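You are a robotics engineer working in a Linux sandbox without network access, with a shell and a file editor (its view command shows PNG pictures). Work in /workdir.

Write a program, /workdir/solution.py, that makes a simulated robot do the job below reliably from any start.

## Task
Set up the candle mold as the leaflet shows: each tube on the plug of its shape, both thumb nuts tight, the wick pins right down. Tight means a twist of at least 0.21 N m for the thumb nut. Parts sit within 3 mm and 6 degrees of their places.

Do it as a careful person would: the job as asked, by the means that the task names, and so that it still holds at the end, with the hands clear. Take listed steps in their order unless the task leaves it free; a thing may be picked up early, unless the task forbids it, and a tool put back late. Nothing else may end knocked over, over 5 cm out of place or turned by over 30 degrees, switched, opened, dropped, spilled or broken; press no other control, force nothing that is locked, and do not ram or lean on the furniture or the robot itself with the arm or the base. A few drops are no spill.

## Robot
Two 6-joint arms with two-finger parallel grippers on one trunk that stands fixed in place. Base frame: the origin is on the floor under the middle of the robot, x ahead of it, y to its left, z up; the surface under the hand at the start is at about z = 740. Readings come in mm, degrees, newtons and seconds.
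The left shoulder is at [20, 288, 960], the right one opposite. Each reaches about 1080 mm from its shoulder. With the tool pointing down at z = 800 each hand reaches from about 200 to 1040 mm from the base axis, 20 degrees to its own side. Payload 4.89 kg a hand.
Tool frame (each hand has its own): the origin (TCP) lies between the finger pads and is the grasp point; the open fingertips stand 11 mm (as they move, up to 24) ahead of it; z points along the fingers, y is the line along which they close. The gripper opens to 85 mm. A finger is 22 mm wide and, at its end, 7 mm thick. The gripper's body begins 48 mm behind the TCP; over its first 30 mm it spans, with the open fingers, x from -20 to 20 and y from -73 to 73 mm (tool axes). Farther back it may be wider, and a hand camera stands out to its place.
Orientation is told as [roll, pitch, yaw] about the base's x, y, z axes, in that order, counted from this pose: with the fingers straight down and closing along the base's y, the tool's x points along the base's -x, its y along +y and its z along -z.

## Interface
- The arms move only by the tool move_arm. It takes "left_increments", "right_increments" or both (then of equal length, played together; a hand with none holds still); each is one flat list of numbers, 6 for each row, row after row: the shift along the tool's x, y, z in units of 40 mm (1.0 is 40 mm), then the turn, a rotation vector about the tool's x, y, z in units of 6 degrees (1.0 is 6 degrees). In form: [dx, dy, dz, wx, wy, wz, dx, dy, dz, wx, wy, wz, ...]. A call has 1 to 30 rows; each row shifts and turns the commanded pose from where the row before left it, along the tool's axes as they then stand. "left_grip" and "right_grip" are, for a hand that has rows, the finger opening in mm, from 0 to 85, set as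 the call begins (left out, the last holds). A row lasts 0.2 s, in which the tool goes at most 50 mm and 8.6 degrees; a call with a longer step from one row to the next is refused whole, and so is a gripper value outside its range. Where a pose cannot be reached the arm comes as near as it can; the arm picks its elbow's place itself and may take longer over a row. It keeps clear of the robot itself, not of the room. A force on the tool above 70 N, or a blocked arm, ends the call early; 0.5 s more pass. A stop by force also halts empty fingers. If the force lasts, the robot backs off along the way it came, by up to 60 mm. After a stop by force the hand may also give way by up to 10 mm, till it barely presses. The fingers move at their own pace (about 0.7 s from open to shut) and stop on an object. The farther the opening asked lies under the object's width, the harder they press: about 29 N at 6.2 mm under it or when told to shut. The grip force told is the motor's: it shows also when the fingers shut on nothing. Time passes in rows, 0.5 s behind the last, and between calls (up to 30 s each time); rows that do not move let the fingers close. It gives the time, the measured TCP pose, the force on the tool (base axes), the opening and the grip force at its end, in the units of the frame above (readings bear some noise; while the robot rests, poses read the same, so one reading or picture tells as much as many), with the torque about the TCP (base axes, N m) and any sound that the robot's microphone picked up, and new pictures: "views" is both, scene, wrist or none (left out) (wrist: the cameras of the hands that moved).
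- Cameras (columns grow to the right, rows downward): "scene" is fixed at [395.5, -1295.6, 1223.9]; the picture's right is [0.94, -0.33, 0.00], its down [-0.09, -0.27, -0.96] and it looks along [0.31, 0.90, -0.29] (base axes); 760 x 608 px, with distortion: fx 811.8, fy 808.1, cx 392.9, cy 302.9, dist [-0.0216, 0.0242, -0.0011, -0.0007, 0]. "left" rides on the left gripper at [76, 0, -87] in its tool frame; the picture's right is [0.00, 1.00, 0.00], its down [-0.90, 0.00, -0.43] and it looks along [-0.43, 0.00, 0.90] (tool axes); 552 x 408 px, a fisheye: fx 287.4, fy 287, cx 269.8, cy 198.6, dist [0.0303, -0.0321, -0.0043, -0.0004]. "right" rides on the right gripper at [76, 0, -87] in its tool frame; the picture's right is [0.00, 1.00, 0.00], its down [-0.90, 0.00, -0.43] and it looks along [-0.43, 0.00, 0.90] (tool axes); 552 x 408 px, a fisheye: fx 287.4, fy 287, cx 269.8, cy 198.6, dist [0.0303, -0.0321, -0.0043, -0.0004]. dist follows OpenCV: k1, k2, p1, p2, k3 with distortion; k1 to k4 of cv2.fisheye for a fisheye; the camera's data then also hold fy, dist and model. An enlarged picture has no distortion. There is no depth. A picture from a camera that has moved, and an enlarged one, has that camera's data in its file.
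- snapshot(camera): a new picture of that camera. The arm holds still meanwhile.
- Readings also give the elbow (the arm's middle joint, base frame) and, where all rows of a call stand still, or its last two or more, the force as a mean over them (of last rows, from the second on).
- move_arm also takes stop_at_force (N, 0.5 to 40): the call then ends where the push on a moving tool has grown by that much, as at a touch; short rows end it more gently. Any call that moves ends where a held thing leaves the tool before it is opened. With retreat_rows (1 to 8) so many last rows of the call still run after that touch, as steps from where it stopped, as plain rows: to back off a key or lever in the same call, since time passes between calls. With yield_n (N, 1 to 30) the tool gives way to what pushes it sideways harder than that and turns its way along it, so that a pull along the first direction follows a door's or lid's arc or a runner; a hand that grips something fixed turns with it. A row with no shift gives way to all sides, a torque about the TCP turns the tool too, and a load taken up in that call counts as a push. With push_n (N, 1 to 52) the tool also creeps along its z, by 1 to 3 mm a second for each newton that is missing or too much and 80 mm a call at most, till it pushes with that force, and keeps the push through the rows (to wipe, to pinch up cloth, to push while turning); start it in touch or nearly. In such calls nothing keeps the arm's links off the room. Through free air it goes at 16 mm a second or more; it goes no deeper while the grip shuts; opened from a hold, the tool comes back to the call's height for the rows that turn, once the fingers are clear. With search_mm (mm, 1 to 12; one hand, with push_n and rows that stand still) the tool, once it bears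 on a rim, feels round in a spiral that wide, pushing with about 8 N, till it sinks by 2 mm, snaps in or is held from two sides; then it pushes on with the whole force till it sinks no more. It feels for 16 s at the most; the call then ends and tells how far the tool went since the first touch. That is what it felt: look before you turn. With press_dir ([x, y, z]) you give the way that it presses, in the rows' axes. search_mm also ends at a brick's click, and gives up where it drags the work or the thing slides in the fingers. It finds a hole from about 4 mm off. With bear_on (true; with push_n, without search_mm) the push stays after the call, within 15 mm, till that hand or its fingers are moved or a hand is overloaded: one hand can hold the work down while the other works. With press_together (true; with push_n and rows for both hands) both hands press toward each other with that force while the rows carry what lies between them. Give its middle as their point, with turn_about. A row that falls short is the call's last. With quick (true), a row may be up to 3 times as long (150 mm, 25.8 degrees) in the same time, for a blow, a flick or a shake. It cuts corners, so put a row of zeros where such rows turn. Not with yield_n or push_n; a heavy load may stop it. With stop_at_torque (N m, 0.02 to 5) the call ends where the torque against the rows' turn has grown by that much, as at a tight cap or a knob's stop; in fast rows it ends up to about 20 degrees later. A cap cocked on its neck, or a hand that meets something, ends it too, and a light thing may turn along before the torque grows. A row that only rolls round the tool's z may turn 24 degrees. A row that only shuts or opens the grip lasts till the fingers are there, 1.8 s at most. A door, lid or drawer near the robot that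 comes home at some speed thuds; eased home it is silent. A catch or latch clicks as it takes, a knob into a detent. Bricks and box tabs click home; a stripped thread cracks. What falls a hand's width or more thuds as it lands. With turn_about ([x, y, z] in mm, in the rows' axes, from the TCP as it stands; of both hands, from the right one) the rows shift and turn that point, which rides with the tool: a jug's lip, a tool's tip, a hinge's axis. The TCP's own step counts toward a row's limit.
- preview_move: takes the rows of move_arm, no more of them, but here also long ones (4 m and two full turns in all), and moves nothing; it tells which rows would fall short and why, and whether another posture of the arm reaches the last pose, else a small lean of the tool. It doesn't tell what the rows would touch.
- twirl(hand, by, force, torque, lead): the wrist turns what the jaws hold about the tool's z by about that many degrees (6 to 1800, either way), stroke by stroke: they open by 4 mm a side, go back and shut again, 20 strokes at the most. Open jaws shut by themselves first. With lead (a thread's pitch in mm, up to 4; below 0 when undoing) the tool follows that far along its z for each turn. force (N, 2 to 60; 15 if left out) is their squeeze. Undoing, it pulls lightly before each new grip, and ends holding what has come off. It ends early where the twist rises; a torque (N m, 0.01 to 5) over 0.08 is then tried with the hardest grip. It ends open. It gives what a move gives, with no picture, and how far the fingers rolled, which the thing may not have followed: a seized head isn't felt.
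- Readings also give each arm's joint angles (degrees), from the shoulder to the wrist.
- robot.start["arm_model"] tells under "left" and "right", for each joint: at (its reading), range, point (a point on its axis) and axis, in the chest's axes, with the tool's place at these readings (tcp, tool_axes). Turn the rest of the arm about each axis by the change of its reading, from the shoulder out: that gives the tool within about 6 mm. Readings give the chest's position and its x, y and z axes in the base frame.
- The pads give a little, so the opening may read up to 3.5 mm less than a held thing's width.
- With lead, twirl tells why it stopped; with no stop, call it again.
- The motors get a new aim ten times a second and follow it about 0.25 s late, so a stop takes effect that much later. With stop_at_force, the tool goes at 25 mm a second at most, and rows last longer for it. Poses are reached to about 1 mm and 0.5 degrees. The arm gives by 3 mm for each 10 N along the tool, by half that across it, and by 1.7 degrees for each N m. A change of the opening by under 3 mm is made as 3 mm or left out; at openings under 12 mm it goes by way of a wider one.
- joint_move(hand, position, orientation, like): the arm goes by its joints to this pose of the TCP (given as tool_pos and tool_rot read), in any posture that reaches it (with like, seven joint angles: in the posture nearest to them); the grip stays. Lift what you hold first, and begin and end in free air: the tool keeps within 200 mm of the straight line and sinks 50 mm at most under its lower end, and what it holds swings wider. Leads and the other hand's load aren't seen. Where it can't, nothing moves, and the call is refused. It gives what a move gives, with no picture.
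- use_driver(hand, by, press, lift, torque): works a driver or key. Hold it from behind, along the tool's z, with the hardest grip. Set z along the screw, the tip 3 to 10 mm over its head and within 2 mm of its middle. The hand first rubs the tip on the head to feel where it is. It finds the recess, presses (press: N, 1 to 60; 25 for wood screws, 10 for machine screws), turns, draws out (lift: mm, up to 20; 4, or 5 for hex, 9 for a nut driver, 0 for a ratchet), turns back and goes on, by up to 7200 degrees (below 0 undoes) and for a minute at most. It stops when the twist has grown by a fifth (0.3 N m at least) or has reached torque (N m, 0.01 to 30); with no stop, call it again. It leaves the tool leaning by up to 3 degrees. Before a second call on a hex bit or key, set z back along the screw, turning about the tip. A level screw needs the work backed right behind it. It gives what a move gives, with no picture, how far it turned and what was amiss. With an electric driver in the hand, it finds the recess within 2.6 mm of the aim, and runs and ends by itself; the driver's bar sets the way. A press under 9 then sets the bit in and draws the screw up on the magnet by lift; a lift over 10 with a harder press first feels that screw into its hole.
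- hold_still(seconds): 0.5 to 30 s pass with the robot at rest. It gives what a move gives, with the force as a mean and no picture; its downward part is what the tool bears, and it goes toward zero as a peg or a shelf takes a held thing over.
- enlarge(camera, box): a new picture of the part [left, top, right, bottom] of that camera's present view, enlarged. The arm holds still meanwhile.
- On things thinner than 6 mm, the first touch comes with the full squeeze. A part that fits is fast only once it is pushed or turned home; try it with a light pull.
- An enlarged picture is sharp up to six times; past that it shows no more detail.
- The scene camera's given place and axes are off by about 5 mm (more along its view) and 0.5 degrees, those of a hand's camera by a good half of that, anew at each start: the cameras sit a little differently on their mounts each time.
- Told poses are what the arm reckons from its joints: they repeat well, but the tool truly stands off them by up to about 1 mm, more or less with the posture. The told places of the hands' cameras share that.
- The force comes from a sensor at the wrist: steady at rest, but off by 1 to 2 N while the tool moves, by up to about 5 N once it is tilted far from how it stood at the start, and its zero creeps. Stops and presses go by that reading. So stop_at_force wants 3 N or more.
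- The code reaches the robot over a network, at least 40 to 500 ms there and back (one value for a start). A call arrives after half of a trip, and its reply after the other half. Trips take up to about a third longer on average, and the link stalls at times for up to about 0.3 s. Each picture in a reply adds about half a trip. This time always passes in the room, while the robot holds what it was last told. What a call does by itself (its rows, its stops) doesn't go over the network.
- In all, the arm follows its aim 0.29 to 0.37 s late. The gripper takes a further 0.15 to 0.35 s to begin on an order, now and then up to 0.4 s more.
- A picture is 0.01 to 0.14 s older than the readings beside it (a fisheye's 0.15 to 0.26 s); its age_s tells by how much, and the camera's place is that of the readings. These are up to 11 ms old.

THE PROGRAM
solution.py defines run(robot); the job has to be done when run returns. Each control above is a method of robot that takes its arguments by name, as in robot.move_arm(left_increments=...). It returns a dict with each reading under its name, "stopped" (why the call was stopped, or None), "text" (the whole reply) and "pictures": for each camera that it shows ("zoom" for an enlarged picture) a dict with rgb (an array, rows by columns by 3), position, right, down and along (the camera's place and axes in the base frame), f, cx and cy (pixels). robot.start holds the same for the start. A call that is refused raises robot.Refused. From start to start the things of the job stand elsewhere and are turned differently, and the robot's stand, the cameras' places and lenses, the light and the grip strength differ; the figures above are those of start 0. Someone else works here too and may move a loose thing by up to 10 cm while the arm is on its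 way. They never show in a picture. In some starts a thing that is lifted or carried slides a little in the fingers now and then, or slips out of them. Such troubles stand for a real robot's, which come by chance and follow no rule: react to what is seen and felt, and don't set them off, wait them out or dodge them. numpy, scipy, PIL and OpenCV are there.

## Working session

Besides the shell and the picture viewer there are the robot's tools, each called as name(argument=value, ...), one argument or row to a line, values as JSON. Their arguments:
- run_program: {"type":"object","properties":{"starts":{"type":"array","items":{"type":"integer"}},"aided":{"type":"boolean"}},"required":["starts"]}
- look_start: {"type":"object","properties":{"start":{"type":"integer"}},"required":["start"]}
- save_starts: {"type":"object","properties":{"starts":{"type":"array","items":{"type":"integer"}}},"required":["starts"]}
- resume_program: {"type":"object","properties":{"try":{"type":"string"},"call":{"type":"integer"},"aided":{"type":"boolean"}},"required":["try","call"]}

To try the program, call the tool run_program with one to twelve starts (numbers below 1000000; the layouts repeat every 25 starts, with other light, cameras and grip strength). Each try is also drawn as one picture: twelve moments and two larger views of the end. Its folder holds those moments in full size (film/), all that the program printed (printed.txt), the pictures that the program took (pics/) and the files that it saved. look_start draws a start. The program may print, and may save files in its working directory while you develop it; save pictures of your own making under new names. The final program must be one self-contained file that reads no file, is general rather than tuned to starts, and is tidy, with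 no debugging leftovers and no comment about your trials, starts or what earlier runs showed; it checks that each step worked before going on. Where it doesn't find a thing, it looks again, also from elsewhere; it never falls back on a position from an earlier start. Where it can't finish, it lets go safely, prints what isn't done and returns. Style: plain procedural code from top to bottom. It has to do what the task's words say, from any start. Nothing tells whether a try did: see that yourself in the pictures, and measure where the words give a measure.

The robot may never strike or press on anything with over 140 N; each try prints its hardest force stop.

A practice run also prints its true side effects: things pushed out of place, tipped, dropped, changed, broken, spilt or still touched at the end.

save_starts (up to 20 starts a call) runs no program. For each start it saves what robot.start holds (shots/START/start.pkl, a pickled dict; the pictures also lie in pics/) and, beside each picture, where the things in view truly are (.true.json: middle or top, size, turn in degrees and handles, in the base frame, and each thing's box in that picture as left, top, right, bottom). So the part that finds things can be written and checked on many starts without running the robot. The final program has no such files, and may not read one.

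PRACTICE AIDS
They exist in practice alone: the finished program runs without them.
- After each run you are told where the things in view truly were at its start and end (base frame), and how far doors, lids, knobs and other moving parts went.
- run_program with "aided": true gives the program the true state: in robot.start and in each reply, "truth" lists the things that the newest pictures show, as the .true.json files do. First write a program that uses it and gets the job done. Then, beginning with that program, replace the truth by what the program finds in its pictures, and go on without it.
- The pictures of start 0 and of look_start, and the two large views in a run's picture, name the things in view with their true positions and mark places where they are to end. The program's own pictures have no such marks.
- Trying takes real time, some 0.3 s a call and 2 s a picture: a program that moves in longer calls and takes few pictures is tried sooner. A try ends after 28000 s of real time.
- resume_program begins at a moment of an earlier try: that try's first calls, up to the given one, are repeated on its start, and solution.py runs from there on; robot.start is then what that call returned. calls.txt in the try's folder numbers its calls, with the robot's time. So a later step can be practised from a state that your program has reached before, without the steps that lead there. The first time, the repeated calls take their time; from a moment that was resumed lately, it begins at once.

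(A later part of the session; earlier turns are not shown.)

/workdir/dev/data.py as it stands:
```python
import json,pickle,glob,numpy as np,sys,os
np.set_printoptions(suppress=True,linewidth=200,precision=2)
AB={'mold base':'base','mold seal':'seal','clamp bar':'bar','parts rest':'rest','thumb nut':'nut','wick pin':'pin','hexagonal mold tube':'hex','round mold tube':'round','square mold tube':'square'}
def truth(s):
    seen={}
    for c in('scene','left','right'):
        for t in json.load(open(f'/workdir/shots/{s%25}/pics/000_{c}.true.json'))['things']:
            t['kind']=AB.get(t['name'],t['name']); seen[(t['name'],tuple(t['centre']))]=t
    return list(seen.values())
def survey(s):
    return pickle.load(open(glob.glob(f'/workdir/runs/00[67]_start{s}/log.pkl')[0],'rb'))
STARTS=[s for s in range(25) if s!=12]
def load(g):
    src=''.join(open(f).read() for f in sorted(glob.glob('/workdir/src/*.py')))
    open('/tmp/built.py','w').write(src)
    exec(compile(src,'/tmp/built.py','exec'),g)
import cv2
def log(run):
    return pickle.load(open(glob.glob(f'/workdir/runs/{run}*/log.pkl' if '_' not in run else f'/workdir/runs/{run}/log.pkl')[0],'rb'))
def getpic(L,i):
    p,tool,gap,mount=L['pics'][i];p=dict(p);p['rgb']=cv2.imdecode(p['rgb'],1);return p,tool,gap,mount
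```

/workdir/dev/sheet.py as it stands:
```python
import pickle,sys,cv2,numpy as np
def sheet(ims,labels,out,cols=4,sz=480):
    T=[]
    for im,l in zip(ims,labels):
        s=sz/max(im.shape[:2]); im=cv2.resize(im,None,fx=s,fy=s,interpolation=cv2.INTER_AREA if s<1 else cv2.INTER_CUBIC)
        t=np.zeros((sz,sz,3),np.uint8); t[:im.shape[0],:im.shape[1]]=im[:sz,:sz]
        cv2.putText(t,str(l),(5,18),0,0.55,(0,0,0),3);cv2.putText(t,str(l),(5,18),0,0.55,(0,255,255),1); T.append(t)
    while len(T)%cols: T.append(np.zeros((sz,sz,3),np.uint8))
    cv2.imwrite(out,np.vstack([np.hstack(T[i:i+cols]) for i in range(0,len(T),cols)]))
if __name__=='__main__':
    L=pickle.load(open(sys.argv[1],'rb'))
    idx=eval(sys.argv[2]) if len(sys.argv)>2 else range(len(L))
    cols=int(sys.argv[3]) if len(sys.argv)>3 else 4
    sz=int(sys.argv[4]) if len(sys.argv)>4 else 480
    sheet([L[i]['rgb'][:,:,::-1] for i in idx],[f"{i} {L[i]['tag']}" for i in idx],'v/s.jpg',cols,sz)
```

```bash
cd /workdir; sed -n '/mark 0 seal/,/mark .* round/p' runs/020_start4/printed.txt | grep -v "base pics" | cut -c1-190 | head -24;  sed -n '/mark .* square/,/mark .* bar/p' runs/020_start4/printed.txt | grep -v "base pics" | cut -c1-170 | head -22; sed -n '/mark .* clamp/,/mark .* pin/p' runs/020_start0/printed.txt | grep -E "left [-0-9]|TROUB" | cut -c1-150
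```

```text
== mark 0 seal t=0 real=0
seal grip right 19.9 [ 840.3  -361.17  771.22 -161.41   -0.08  167.33]
    fit#118 seal pics[16] share 0.65 n 241 [ 804.7  -361.06  751.53  -22.61   -0.03  -12.59] d [ 0.27 -0.73  0.69 -0.02 -0.13  0.03]
    t114 move_arm right {'right_grip': 0.0} [840.3, -361.5, 772.3] F [0.8, -0.6, -1.1] M [0.03, -0.03, 0.01] gap 43.9 34.2 
    fit#119 seal pics[17] share 0.25 n 48 [ 804.59 -361.51  895.41  -18.76   -2.01  -11.76] d [ 0.36  0.15 -3.04 -0.05 -2.11  0.29]
  TROUBLE the seal is not in the fingers as it should be
    fit#121 seal pics[19] share 0.44 n 85 [742.39 -42.57 878.29  -2.44  -0.57   2.42] d [-0.19 -0.13 -1.65 -2.74 -0.47 -0.29]
  hover [  0.31  -0.21 139.77   0.01  -0.03  -0.03]
    t132 move_arm right {'stop_at_force': 5} [777.3, -42.0, 895.2] F [0.7, -0.6, -1.8] M [0.08, 0.05, 0.02] gap 43.9 34.3 stopped in row 2 (right hand): the force on the tool changed by as m
    t136 move_arm right {'push_n': 9, 'yield_n': 2} [778.3, -55.3, 891.5] F [-0.2, -10.0, 11.2] M [0.25, 0.06, 0.2] gap 16.1 37.1 
  touch [  0.43 -13.24 128.46  -0.89  -1.24  -0.92]
  TROUBLE the seal did not go down
    t138 move_arm right {} [776.7, -37.9, 908.7] F [0.2, 0.1, -0.6] M [-0.03, 0.03, 0.02] gap 0.0 27.6 stopped in row 2 (right hand): the held thing left the tool; the commanded pose is now 
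seal grip right 7.2 [ 742.53  -42.44  777.16  179.13   -1.36 -177.36]
    fit#232 seal pics[26] share 0.79 n 274 [742.22 -43.43 757.1    0.27  -0.02   2.56] d [ 0.13 -1.28  0.65 -0.59 -1.38 -0.05]
    t207 move_arm right {'right_grip': 0.0} [742.6, -43.3, 778.0] F [0.2, -0.9, 0.6] M [0.11, -0.17, -0.03] gap 58.0 37.4 
    fit#233 seal pics[27] share 0.69 n 144 [741.57 -43.85 892.85   0.13  -0.07   2.57] d [-0.58 -0.27 -0.65  0.03  0.03 -0.03]
  in hand [   0.58   -0.27   21.35 -179.97   -0.03 -179.97] [  0.    0.   20.7 180.    0.  180. ]
    fit#235 seal pics[29] share 0.68 n 141 [742.66 -42.55 879.57   0.38  -0.36   2.59] d [-0.41  0.04  0.33  0.05  0.01 -0.08]
  hover [ -0.07   0.1  139.24   0.23  -0.27   0.1 ]
    t221 move_arm right {'stop_at_force': 5} [743.6, -42.4, 867.4] F [1.0, 0.1, -2.2] M [-0.04, 0.12, 0.02] gap 58.0 37.7 stopped in row 5 (right hand): the force on the tool changed by as m
    t225 move_arm right {'push_n': 9, 'yield_n': 2} [742.1, -42.8, 858.7] F [-1.1, -1.2, 6.2] M [0.11, 0.06, 0.0] gap 58.0 37.6 
  touch [-0.38 -0.38 97.32  0.14 -3.47  0.  ]
  TROUBLE the seal did not go down
== mark 193 square t=401 real=485
square grip left 0.3 [ 797.69  126.56  806.41  179.92   -0.04 -156.43]
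    fit#255 square pics[49] share 0.82 n 141 [797.03 125.69 740.99   0.1   -0.13  23.99] d [-0.91 -0.63  0.78  0.02 -0.17  0.42]
    t414 move_arm left {'left_grip': 0.0} [797.1, 125.9, 808.3] F [-0.7, 0.0, 3.4] M [0.02, -0.1, -0.05] gap 49.9 38.2 
    fit#256 square pics[50] share 0.86 n 61 [796.86 126.11 887.96   0.16  -0.25  23.93] d [ 0.16 -0.13 -0.94 -0.14 -0.15  0.03]
  in hand [ -0.16  -0.13  67.14 179.86   0.15 179.97] [  0.    0.   66.2 180.    0.  180. ]
    fit#258 square pics[52] share 0.85 n 72 [814.48 -40.25 778.8    0.12   0.24   2.31] d [-1.02  0.49  0.04  0.06  0.19 -0.02]
  hover [69.78 -0.42 39.57 -0.14  0.21 -0.1 ]
    t436 move_arm left {'stop_at_force': 5} [815.6, -41.7, 835.6] F [-0.8, -0.3, 1.0] M [0.09, 0.02, -0.03] gap 49.9 37.9 stopped in row 2 (left hand): the force on the t
    t439 move_arm left {'push_n': 9, 'yield_n': 2} [815.2, -41.5, 832.4] F [-2.2, 0.2, 7.3] M [0.0, -0.11, -0.06] gap 49.9 38.2 
  touch [68.49 -0.12 26.97 -0.04  0.32  0.4 ]
    t442 move_arm left {'left_grip': 62.0} [815.2, -41.4, 832.4] F [0.2, -0.7, 0.6] M [0.11, 0.01, -0.02] gap 61.9 0.1 
    fit#259 square pics[53] share 0.79 n 136 [813.91 -40.64 765.09   0.16  -0.15   2.78] d [-1.42  0.1   2.75 -0.09 -0.27  0.37]
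  TROUBLE the square does not sit in its place
square grip right 0.1 [ 813.75  -40.84  831.29  179.84    0.15 -177.22]
    fit#260 square pics[54] share 0.84 n 131 [812.62 -41.1  765.02   0.17  -0.07   2.76] d [-1.31 -0.4  -0.07  0.    0.07 -0.01]
    t468 move_arm right {'right_grip': 0.0} [811.9, -41.2, 832.4] F [0.5, 0.0, 0.9] M [-0.01, 0.07, 0.02] gap 49.9 37.8 
    fit#261 square pics[55] share 0.79 n 56 [812.78 -41.52 887.77   0.12  -0.04   2.85] d [ 0.43 -0.14 -1.33  0.22  0.16  0.05]
  in hand [  -0.43   -0.14   67.53 -179.78   -0.16  179.95] [  0.    0.   66.2 180.    0.  180. ]
    fit#263 square pics[57] share 0.82 n 58 [813.85 -39.46 777.37  -0.13  -0.12   2.37] d [-0.06  0.12 -0.1   0.06  0.03 -0.08]
  hover [70.39 -0.13 40.23 -0.14 -0.23 -0.08]
    t488 move_arm right {'stop_at_force': 5} [812.3, -39.6, 834.9] F [0.1, -0.2, -2.0] M [-0.07, 0.11, 0.04] gap 49.9 37.8 stopped in row 2 (right hand): the force on the
  left 6.67 stroke 300 [0.01, -0.02, 0.03] [2.5, 1.8, 0.6] None
  left 5.61 stroke 300 [0.03, 0.08, 0.02] [2.6, 3.1, 0.0] None
  left 4.66 stroke 300 [-0.03, 0.02, 0.01] [-0.1, 0.3, 0.1] None
  left 3.49 stroke 300 [0.04, 0.07, 0.02] [1.8, 2.6, 0.3] None
  left 2.63 stroke 181 [-0.06, 0.09, 0.03] [-2.8, 0.8, 0.2] None
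  left 6.53 stroke 300 [-0.01, 0.04, 0.05] [2.1, 2.2, 0.8] None
  left 5.54 stroke 300 [0.05, 0.04, 0.03] [0.8, -0.3, -0.1] None
  left 4.82 stroke 300 [0.0, 0.05, 0.03] [0.8, 0.3, 0.2] None
  left 3.67 stroke 300 [0.04, 0.06, 0.04] [5.4, 2.0, 0.4] None
  left 2.63 stroke 300 [0.1, 0.04, 0.03] [0.1, -0.5, 0.7] None
  left 1.71 stroke 300 [-0.14, 0.05, 0.02] [0.5, 0.5, 0.3] None
  left 0.85 stroke 300 [0.07, -0.03, 0.03] [3.0, 0.7, 0.5] None
  left -0.64 stroke 171 [0.01, 0.06, -0.19] [1.6, 0.0, 0.1] stopped in row 9 (right hand): the torque grew by the amount asked; the commanded pose is 
  left 1.49 stroke 300 [0.05, 0.12, 0.09] [1.6, -0.1, 0.3] None
  left 1.08 stroke 297 [0.04, 0.0, -0.22] [-0.2, 0.0, 0.2] stopped in row 30 (right hand): the torque grew by the amount asked; the commanded pose is 
  left -0.88 stroke 23 [0.06, 0.15, -0.07] [1.0, -0.5, 0.6] stopped in row 3 (right hand): the torque grew by the amount asked; the commanded pose is 
```

```bash
cd /workdir; python3 dev/draw.py 020_start4 "[119,121,327]"; cp v/s.jpg v/a.jpg; python3 dev/draw.py 020_start9 "[126,131,184]"; python3 -c "
import cv2,numpy as np
cv2.imwrite('v/s.jpg',np.vstack([cv2.imread('v/a.jpg'),cv2.imread('v/s.jpg')]))"; tail -12 runs/020_start15/calls.txt | head -0; sed -n '/seal did not go down/,$p' runs/020_start15/printed.txt | head -8 | cut -c1-200; grep -n "stopped in row" runs/020_start4/printed.txt | head -3 | cut -c1-100
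```

```text
  TROUBLE the seal did not go down
  TROUBLE the base is not to be seen
  TROUBLE the base is not to be seen
  TROUBLE the base is not to be seen
  TROUBLE the base is not to be seen
Traceback (most recent call last):
  File "solution.py", line 1185, in run
    try: f(Counting(robot))
12:    t132 move_arm right {'stop_at_force': 5} [777.3, -42.0, 895.2] F [0.7, -0.6, -1.8] M [0.08, 0
16:    t138 move_arm right {} [776.7, -37.9, 908.7] F [0.2, 0.1, -0.6] M [-0.03, 0.03, 0.02] gap 0.0
25:    t221 move_arm right {'stop_at_force': 5} [743.6, -42.4, 867.4] F [1.0, 0.1, -2.2] M [-0.04, 0
```

View /workdir/v/s.jpg

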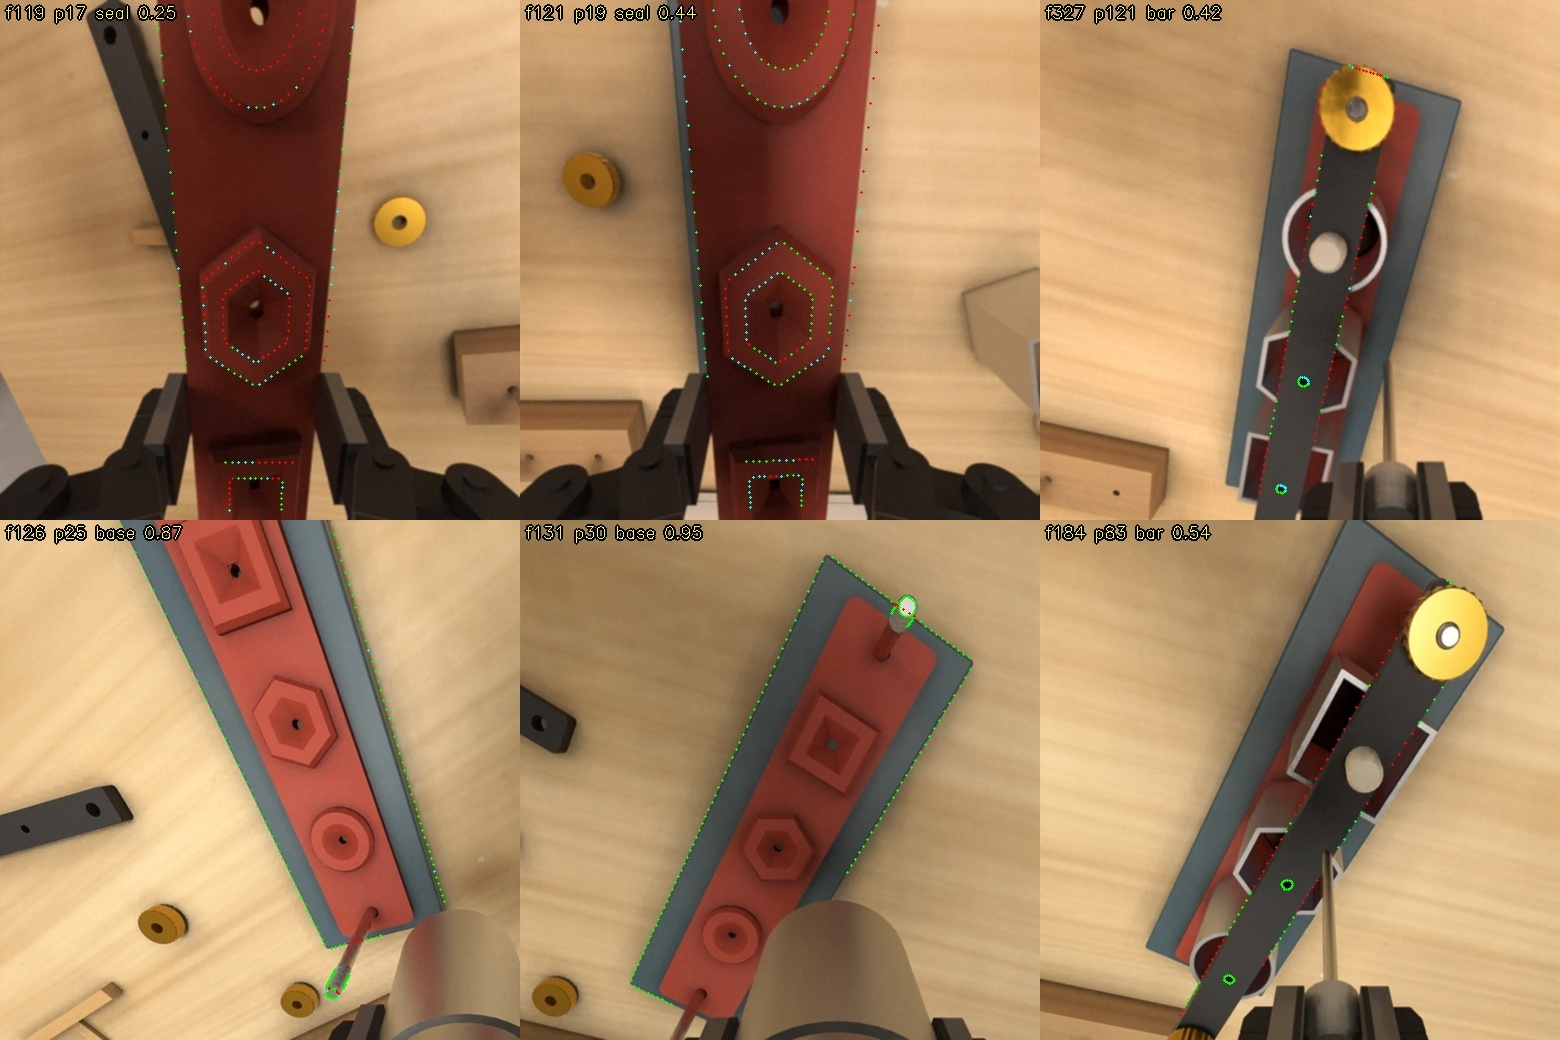

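```bash
cd /workdir; for k in nut round hex square bar seal pin; do echo $k $(cat runs/020_*/printed.txt | grep -E "fit#[0-9]+ $k pics" | sed 's/.* n [0-9]* \[//' | awk '{printf "%.1f ", $3}' | tr ' ' '\n' | awk '$1<875 && $1>700' | sort -n | tr '\n' ' '); done;  echo base $(cat runs/020_*/printed.txt | grep -E "fit#[0-9]+ base pics" | sed 's/.* n [0-9]* \[//' | awk '{printf "%.1f ", $3}'); sed -n '/mark .* clamp/,/mark .* pin/p' runs/020_start9/printed.txt | grep -E "left [-0-9].*stroke|TROUB" | cut -c1-100 | tail -7;sed -n '/mark .* clamp/,/mark .* pin/p' runs/020_start4/printed.txt | grep -E "left [-0-9].*stroke|TROUB" | cut -c1-100 | tail -7; grep -h -A3 "torque grew" runs/020_start9/printed.txt | cut -c1-250 | head -12
```

```text
nut 739.6 739.6 739.7 739.8 740.0 740.1 850.3 850.4 850.8 850.9 851.0 851.1 851.5 851.5 852.2 852.3 852.3 852.3 852.5 852.5 852.7 852.9 853.0 853.1 853.4 853.4 853.6 853.6 853.8 854.2 854.3 854.3 854.4 854.7 854.7 855.0 855.1 855.3 855.3 855.6 855.8 856.2 856.3 856.3 856.5 856.6 856.8 857.2 857.2 857.3 857.4 857.5 857.8 857.8 857.9 858.0 858.1 858.2 858.2 858.3 858.3 858.6 858.6 858.7 859.2
round 740.8 740.9 741.0 764.6 764.7 764.8 764.8 764.8 776.9 779.6 780.4 784.0
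hex 740.9 741.0 741.0 764.9 765.0 765.0 779.0 780.0 780.8
square 741.0 741.0 741.1 764.8 764.8 764.9 764.9 764.9 764.9 764.9 765.0 765.1 765.1 765.1 776.6 777.1 777.4 778.7 778.8 779.0 779.4 780.2
bar 740.7 754.4 754.7 837.9 838.5 838.6 839.4 839.5 839.5 839.5 839.5 839.6 839.6 839.8 839.8 839.8 839.8 840.1
seal 740.6 751.5 754.7 754.8 756.7 756.8 757.1 757.1
pin 746.7 746.7 746.8 747.1 747.4 747.4 747.7 747.8 759.5 759.9 760.1 760.2 760.2 760.4 760.6 760.8 760.9
base 740.0 740.0 740.0 740.0 740.0 739.6 740.0 740.3 740.2 740.6 740.0 740.0 739.9 740.0 740.0 740.2 740.3 740.6 740.8 740.9 741.2 739.9 739.9 738.5 737.9 738.2 738.0 737.8 739.6 739.6 739.7 739.4 740.0 740.0 740.0 740.1 743.8 740.0 740.3 739.8 739.6 739.6 739.6
  left 2.75 stroke 300 [0.0, 0.02, 0.03] [-1.9, -2.6, -0.3] None
  left 1.57 stroke 300 [-0.08, -0.05, 0.02] [-3.3, 0.5, 0.1] None
  left 0.30 stroke 142 [0.08, 0.1, -0.18] [1.2, -1.0, -0.4] stopped in row 7 (right hand): the torqu
  left 2.23 stroke 300 [-0.09, 0.0, 0.08] [-3.2, 1.4, -0.3] None
  left 1.68 stroke 300 [-0.08, -0.03, 0.27] [-3.3, 1.0, -0.4] None
  left 0.46 stroke 15 [-0.02, -0.03, -0.23] [0.2, 0.7, -0.1] stopped in row 3 (right hand): the torq
  left -0.32 stroke 1 [-0.08, 0.03, -0.25] [-0.4, -0.3, -0.9] stopped in row 2 (right hand): the tor
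  left 4.33 stroke 300 [0.0, -0.05, 0.03] [-3.3, -2.2, 0.6] None
  left 3.20 stroke 300 [-0.06, 0.1, 0.08] [0.0, 0.0, -0.6] None
  left 1.93 stroke 300 [-0.07, 0.0, 0.05] [-0.8, -0.1, -0.6] None
  left 1.08 stroke 136 [0.05, -0.02, -0.09] [-0.6, -1.5, -1.1] stopped in row 8 (right hand): the to
  left 1.89 stroke 300 [0.0, 0.07, 0.11] [4.6, -0.3, 0.8] None
  left 1.09 stroke 61 [-0.07, 0.13, -0.2] [0.9, 1.1, 0.5] stopped in row 7 (left hand): the torque g
  left 0.01 stroke 16 [0.09, 0.07, -0.15] [0.5, -0.8, -0.3] stopped in row 3 (right hand): the torqu
    t687 move_arm right {'yield_n': 3, 'stop_at_torque': 0.12} [816.9, -138.6, 878.3] F [1.2, -1.0, -0.4] M [0.08, 0.1, -0.18] gap 28.9 37.6 stopped in row 7 (right hand): the torque grew by the amount asked; the commanded pose is now the measured on
  left 0.30 stroke 142 [0.08, 0.1, -0.18] [1.2, -1.0, -0.4] stopped in row 7 (right hand): the torque grew by the amount asked; the commanded pose is now the measured one
    t689 move_arm right {'right_grip': 38.0} [816.8, -138.5, 878.3] F [0.0, 0.0, -0.1] M [-0.01, 0.02, -0.02] gap 38.3 0.1 
    fit#173 nut pics[72] share 0.76 n 70 [574.64 -70.65 852.86   0.21  -0.    14.53] d [ 0.16 -0.05 -0.16  0.02 -0.   -0.  ]
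    t702 move_arm right {'right_grip': 0.0} [574.3, -71.3, 880.5] F [-0.1, -2.5, 0.5] M [-0.12, 0.08, 0.0] gap 30.0 37.4 
--
    t742 move_arm right {'yield_n': 3, 'stop_at_torque': 0.3} [575.1, -71.0, 878.7] F [0.2, 0.7, -0.1] M [-0.02, -0.03, -0.23] gap 30.0 37.6 stopped in row 3 (right hand): the torque grew by the amount asked; the commanded pose is now the measured on
  left 0.46 stroke 15 [-0.02, -0.03, -0.23] [0.2, 0.7, -0.1] stopped in row 3 (right hand): the torque grew by the amount asked; the commanded pose is now the measured one
    t744 move_arm right {'right_grip': 38.0} [575.1, -71.0, 878.7] F [0.1, 0.1, -0.1] M [-0.03, 0.0, 0.0] gap 38.1 0.0 
    fit#176 nut pics[75] share 0.67 n 63 [ 815.62 -137.61  850.31    0.17   -0.04   14.53] d [-0.1  -0.26 -0.61 -0.    0.   -0.  ]
    t755 move_arm right {'right_grip': 0.0} [815.4, -138.3, 878.9] F [-1.9, -3.0, 1.3] M [0.16, -0.03, 0.01] gap 29.7 37.7 
    t756 move_arm right {'yield_n': 3, 'stop_at_torque': 0.3} [815.5, -138.3, 878.8] F [-0.4, -0.3, -0.9] M [-0.08, 0.03, -0.25] gap 29.7 37.5 stopped in row 2 (right hand): the torque grew by the amount asked; the commanded pose is now the measured 
```

```bash
cd /workdir && wc -l src/*.py dev/*.py && cat src/10_head.py src/20_geom.py src/30_parts.py
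```

```text
   16 src/10_head.py
   86 src/20_geom.py
  132 src/30_parts.py
  219 src/40_vision.py
  180 src/50_arm.py
  160 src/60_look.py
  144 src/70_plan.py
  200 src/80_job.py
    7 dev/build.py
   21 dev/data.py
   51 dev/dbg.py
   23 dev/draw.py
   14 dev/e1.py
   31 dev/e2.py
  145 dev/fit0.py
   20 dev/fit1.py
   11 dev/fit2.py
   12 dev/g.py
    5 dev/pics.py
   31 dev/rect.py
   15 dev/sheet.py
   16 dev/t_cand.py
   16 dev/t_pin.py
   23 dev/t_plan.py
   16 dev/t_rec.py
   53 dev/x0.py
 1647 total
"""Set up the pillar candle mold: seal, three tubes, clamp bar, two thumb nuts, three wick pins.

Every part is found in the hand cameras' pictures, measured again once it is in the fingers, and
put in place with guarded moves.  Lengths are in mm, angles in degrees, poses are 4 x 4 matrices.
A part's frame has its origin in the middle of its underside and z along its axis.
"""
from types import SimpleNamespace

import cv2
import numpy as np
from numpy.linalg import inv, norm
from scipy.spatial.transform import Rotation

TABLE = 740.0
HANDS = ("right", "left")


# ---------------------------------------------------------------- geometry

def frame(shift=(0, 0, 0), turn=(0, 0, 0)):
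    """The pose with this position and this rotation vector."""
    pose = np.eye(4)
    pose[:3, :3] = cv2.Rodrigues(np.radians(np.asarray(turn, float)))[0]
    pose[:3, 3] = shift
    return pose


def turn_of(pose):
    return Rotation.from_matrix(pose[:3, :3]).as_rotvec(degrees=True)


def apply(pose, points):
    return np.asarray(points, float) @ pose[:3, :3].T + pose[:3, 3]


def unit(vectors):
    return vectors / (norm(vectors, axis=-1, keepdims=True) + 1e-12)


def standing(x, y, z, yaw=0.0):
    return frame((x, y, z), (0, 0, yaw))


def pointing_down(x, y, z, yaw=0.0):
    return standing(x, y, z, yaw) @ frame(turn=(0, 180, 0))


def raised(pose, height):
    return frame((0, 0, height)) @ pose


def yaw_of(pose):
    return np.degrees(np.arctan2(pose[1, 0], pose[0, 0]))


def lean_of(pose):
    """The angle between a frame's z axis and the vertical line."""
    return np.degrees(np.arccos(min(1.0, abs(pose[2, 2]))))


def wrap(angle):
    return (angle + 180) % 360 - 180


def box(pose, low, high):
    """A solid block: its middle's pose and its half sizes."""
    low, high = np.asarray(low, float), np.asarray(high, float)
    return pose @ frame((low + high) / 2), (high - low) / 2


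def distance_to(block, points):
    """Signed distance of points from a block."""
    beyond = np.abs(apply(inv(block[0]), points)) - block[1]
    return norm(np.maximum(beyond, 0), axis=-1) + np.minimum(beyond.max(axis=-1), 0)


def hidden_by(blocks, eye, points):
    hidden = np.zeros(len(points), bool)
    for pose, half in blocks:
        local = inv(pose)
        start = apply(local, eye)
        ray = apply(local, points) - start + 1e-9
        a, b = (-half - start) / ray, (half - start) / ray
        enter, leave = np.minimum(a, b).max(axis=1), np.maximum(a, b).min(axis=1)
        hidden |= (enter < leave) & (enter < 1) & (leave > 0)
    return hidden


def fingertip(gap):
    """How far the fingertips stand ahead of the TCP."""
    return float(np.interp(gap, (0, 15, 29, 50, 58, 70, 85), (24, 24.2, 23.7, 21.2, 19.5, 16.3, 11)))


def gripper_blocks(tool, gap):
    """The parts of the gripper that can stand in the hand camera's view."""
    half, tip = gap / 2, fingertip(gap)
    blocks = [box(tool, (-22, -70, -120), (22, 70, -44))]
    for side in (tool, tool @ frame(turn=(0, 0, 180))):
        blocks.append(box(side, (-12.5, half - 1, -60), (12.5, half + 15, tip + 1.5)))
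        blocks.append(box(side, (-22, half - 12, -90), (22, half + 38, tip - 35)))
    return blocks


# ---------------------------------------------------------------- the parts

STUD_X, STUD_TOP, BASE_TOP = 125.0, 131.0, 16.0
SEAL_PLATE, SEAL_TOP = 8.0, 16.0
TUBE_HEIGHT, BAR_HEIGHT, NUT_HEIGHT, PIN_LENGTH, PIN_HEAD = 75.0, 12.0, 16.0, 112.0, 19.0
PLUG_X = {"round": -70.0, "hex": 0.0, "square": 70.0}
SIDES = {"round": 0, "hex": 6, "square": 4}
TUBES = tuple(PLUG_X)

# Colour steps from the inside of an edge to its outside; only their sign is used.
ANY, LIGHT, DARK = (0, 0, 0), (1, 1, 1), (-1, -1, -1)
RED, BLUE, GREY, BRASS = (1, -1.25, 0), (-1, 0, 1.3), (-0.5, 0.3, 1), (0.65, 0, -1)
UP = np.array([0.0, 0.0, 1.0])


def rim(sides, apothem, x, z, count):
    """Points round a level circle or polygon, with their directions along and outward."""
    if sides:
        angle = np.repeat(np.arange(sides), count // sides) * 2 * np.pi / sides + np.pi / 2
        along = np.tile(np.linspace(-0.85, 0.85, count // sides), sides) * np.tan(np.pi / sides)
    else:
        angle, along = np.arange(count) * 2 * np.pi / count, np.zeros(count)
    outward = np.stack([np.cos(angle), np.sin(angle), 0 * angle], axis=1)
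    tangent = np.cross(UP, outward)
    return apothem * (outward + along[:, None] * tangent) + (x, 0, z), tangent, outward


def facing(edge, eye, toward=True):
    """The stretch of a rim whose wall faces the eye, or faces away from it."""
    keep = (np.sum((eye - edge[0]) * edge[2], axis=1) > 0) == toward
    return tuple(column[keep] for column in edge)


def flanks(sides, apothem, x, low, high, eye, count):
    """The two upright lines that bound a rod or a prism as the eye sees it."""
    offset = eye[:2] - (x, 0)
    bearing, distance = np.arctan2(offset[1], offset[0]), norm(offset)
    radius = apothem / np.cos(np.pi / sides) if sides else apothem
    if distance < radius * 1.2:
        return np.zeros((3, 0, 3))
    angle = bearing + np.array([-1, 1]) * np.arccos(radius / distance)
    if sides:
        corners = (np.arange(sides) + 0.5) * 2 * np.pi / sides + np.pi / 2
        spread = np.sin(corners - bearing) / (distance - radius * np.cos(corners - bearing))
        angle = corners[[spread.argmin(), spread.argmax()]]
    angle = np.repeat(angle, count)
    outward = np.stack([np.cos(angle), np.sin(angle), 0 * angle], axis=1)
    height = np.tile(np.linspace(low, high, count), 2)
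    return radius * outward + (x, 0, 0) + height[:, None] * UP, np.tile(UP, (2 * count, 1)), outward


def line(start, end, outward, count=16):
    points = np.linspace(start, end, count)
    return points, np.tile(unit(points[-1] - points[0]), (count, 1)), np.tile(outward, (count, 1))


def pin_point(eye):
    """The silhouette of a pin's conical point."""
    opening = np.degrees(np.arccos(np.clip(0.25 * eye[2] / (norm(eye[:2]) + 1e-9), -1, 1)))
    bearing = np.degrees(np.arctan2(eye[1], eye[0]))
    sides = [standing(0, 0, 0, bearing + angle) for angle in (-opening, opening)]
    return [line(*apply(side, [(0.6, 0, 0.4), (1.9, 0, 5.6)]), side[:3, 0] - UP / 4, 8) for side in sides]


def plate(length, width, corner, low, high, eye):
    """The silhouette of a flat oblong plate."""
    edges = []
    for outward, away, half in (((1, 0, 0), length, width), ((-1, 0, 0), length, width),
                                ((0, 1, 0), width, length), ((0, -1, 0), width, length)):
        outward, away, half = np.array(outward, float), away / 2, half / 2 - corner - 1
        tangent = np.cross(UP, outward)
        along = np.linspace(-half, half, int(10 + half / 3))[:, None]
        points = outward * away + along * tangent + UP * (low if eye @ outward > away else high)
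        edges.append((points, tangent + 0 * along, outward + 0 * along))
    return tuple(np.vstack(column) for column in zip(*edges))


def outline(kind, eye):
    """A part's visible edges in its own frame: points, tangents, outward directions, colour steps."""
    if kind == "base":
        edges = [(plate(299.4, 99.4, 3, 1, BASE_TOP, eye), BLUE)]
        for x in (-STUD_X, STUD_X):
            edges.append((rim(0, 3.0, x, STUD_TOP, 20), ANY))
            edges.append((flanks(0, 4.0, x, STUD_TOP - 20, STUD_TOP - 3, eye, 10), ANY))
    elif kind == "seal":
        edges = [(plate(280, 58, 6, 0, SEAL_PLATE, eye), RED)]
        edges += [(rim(0, 4.6, x, SEAL_PLATE, 16), ANY) for x in (-STUD_X, STUD_X)]
        for tube, x in PLUG_X.items():
            edges.append((rim(SIDES[tube], 19.0, x, SEAL_TOP, 48), LIGHT))
            edges.append((rim(SIDES[tube], 12.0, x, SEAL_TOP, 36), DARK))
    elif kind == "bar":
        edges = [(plate(280, 24, 3, 0, BAR_HEIGHT, eye), DARK)]
        edges += [(rim(0, 4.6, x, BAR_HEIGHT, 20), ANY) for x in (-STUD_X, STUD_X)]
        edges += [(rim(0, 2.7, x, BAR_HEIGHT, 16), ANY) for x in PLUG_X.values()]
    elif kind == "nut":
        edges = [(rim(0, 14.1, 0, NUT_HEIGHT, 48), ANY), (rim(0, 4.3, 0, NUT_HEIGHT, 24), ANY),
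                 (facing(rim(0, 14.3, 0, 0, 48), eye), BRASS)]
    elif kind in ("pin", "whole pin"):
        neck = PIN_LENGTH - PIN_HEAD
        edges = [(facing(rim(0, 7.5, 0, PIN_LENGTH - 3, 32), eye, False), GREY),
                 (rim(0, 6.1, 0, PIN_LENGTH, 24), ANY),
                 (facing(rim(0, 7.5, 0, neck + 1, 32), eye), ANY),
                 (flanks(0, 7.5, 0, neck + 2, PIN_LENGTH - 4, eye, 8), ANY),
                 (flanks(0, 2.0, 0, 34 if kind == "pin" else 8, neck - 25, eye, 12), ANY)]
        if kind == "whole pin":
            edges += [(edge, ANY) for edge in pin_point(eye)]
    else:
        sides = SIDES[kind]
        edges = [(rim(sides, 25.0, 0, TUBE_HEIGHT, 72), ANY),
                 (rim(sides, 22.5, 0, TUBE_HEIGHT, 72), np.negative(GREY)),
                 (flanks(sides, 25.0, 0, 3, TUBE_HEIGHT - 6, eye, 10), ANY),
                 (facing(rim(sides, 25.0, 0, 0, 36), eye), ANY)]
    columns = [np.vstack([edge[i] for edge, _ in edges]) for i in range(3)]
    return (*columns, np.vstack([np.tile(step, (len(edge[0]), 1)) for edge, step in edges]))


def solids(kind, pose):
    """Blocks that enclose a part."""
    if kind == "base":
        return [box(pose, (-150, -50, 0), (150, 50, BASE_TOP))] + [
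            box(pose, (x - 4, -4, 0), (x + 4, 4, STUD_TOP)) for x in (-STUD_X, STUD_X)]
    if kind == "seal":
        return [box(pose, (-140, -29, 0), (140, 29, SEAL_PLATE)),
                box(pose, (-92, -22, 0), (92, 22, SEAL_TOP))]
    if kind == "pin":
        return [box(pose, (-2, -2, 0), (2, 2, PIN_LENGTH)),
                box(pose, (-7.5, -7.5, PIN_LENGTH - PIN_HEAD), (7.5, 7.5, PIN_LENGTH))]
    x, y, z = {"bar": (140, 12, BAR_HEIGHT), "nut": (14, 14, NUT_HEIGHT),
               "hex": (28, 25, TUBE_HEIGHT)}.get(kind, (25, 25, TUBE_HEIGHT))
    return [box(pose, (-x, -y, 0), (x, y, z))]
```

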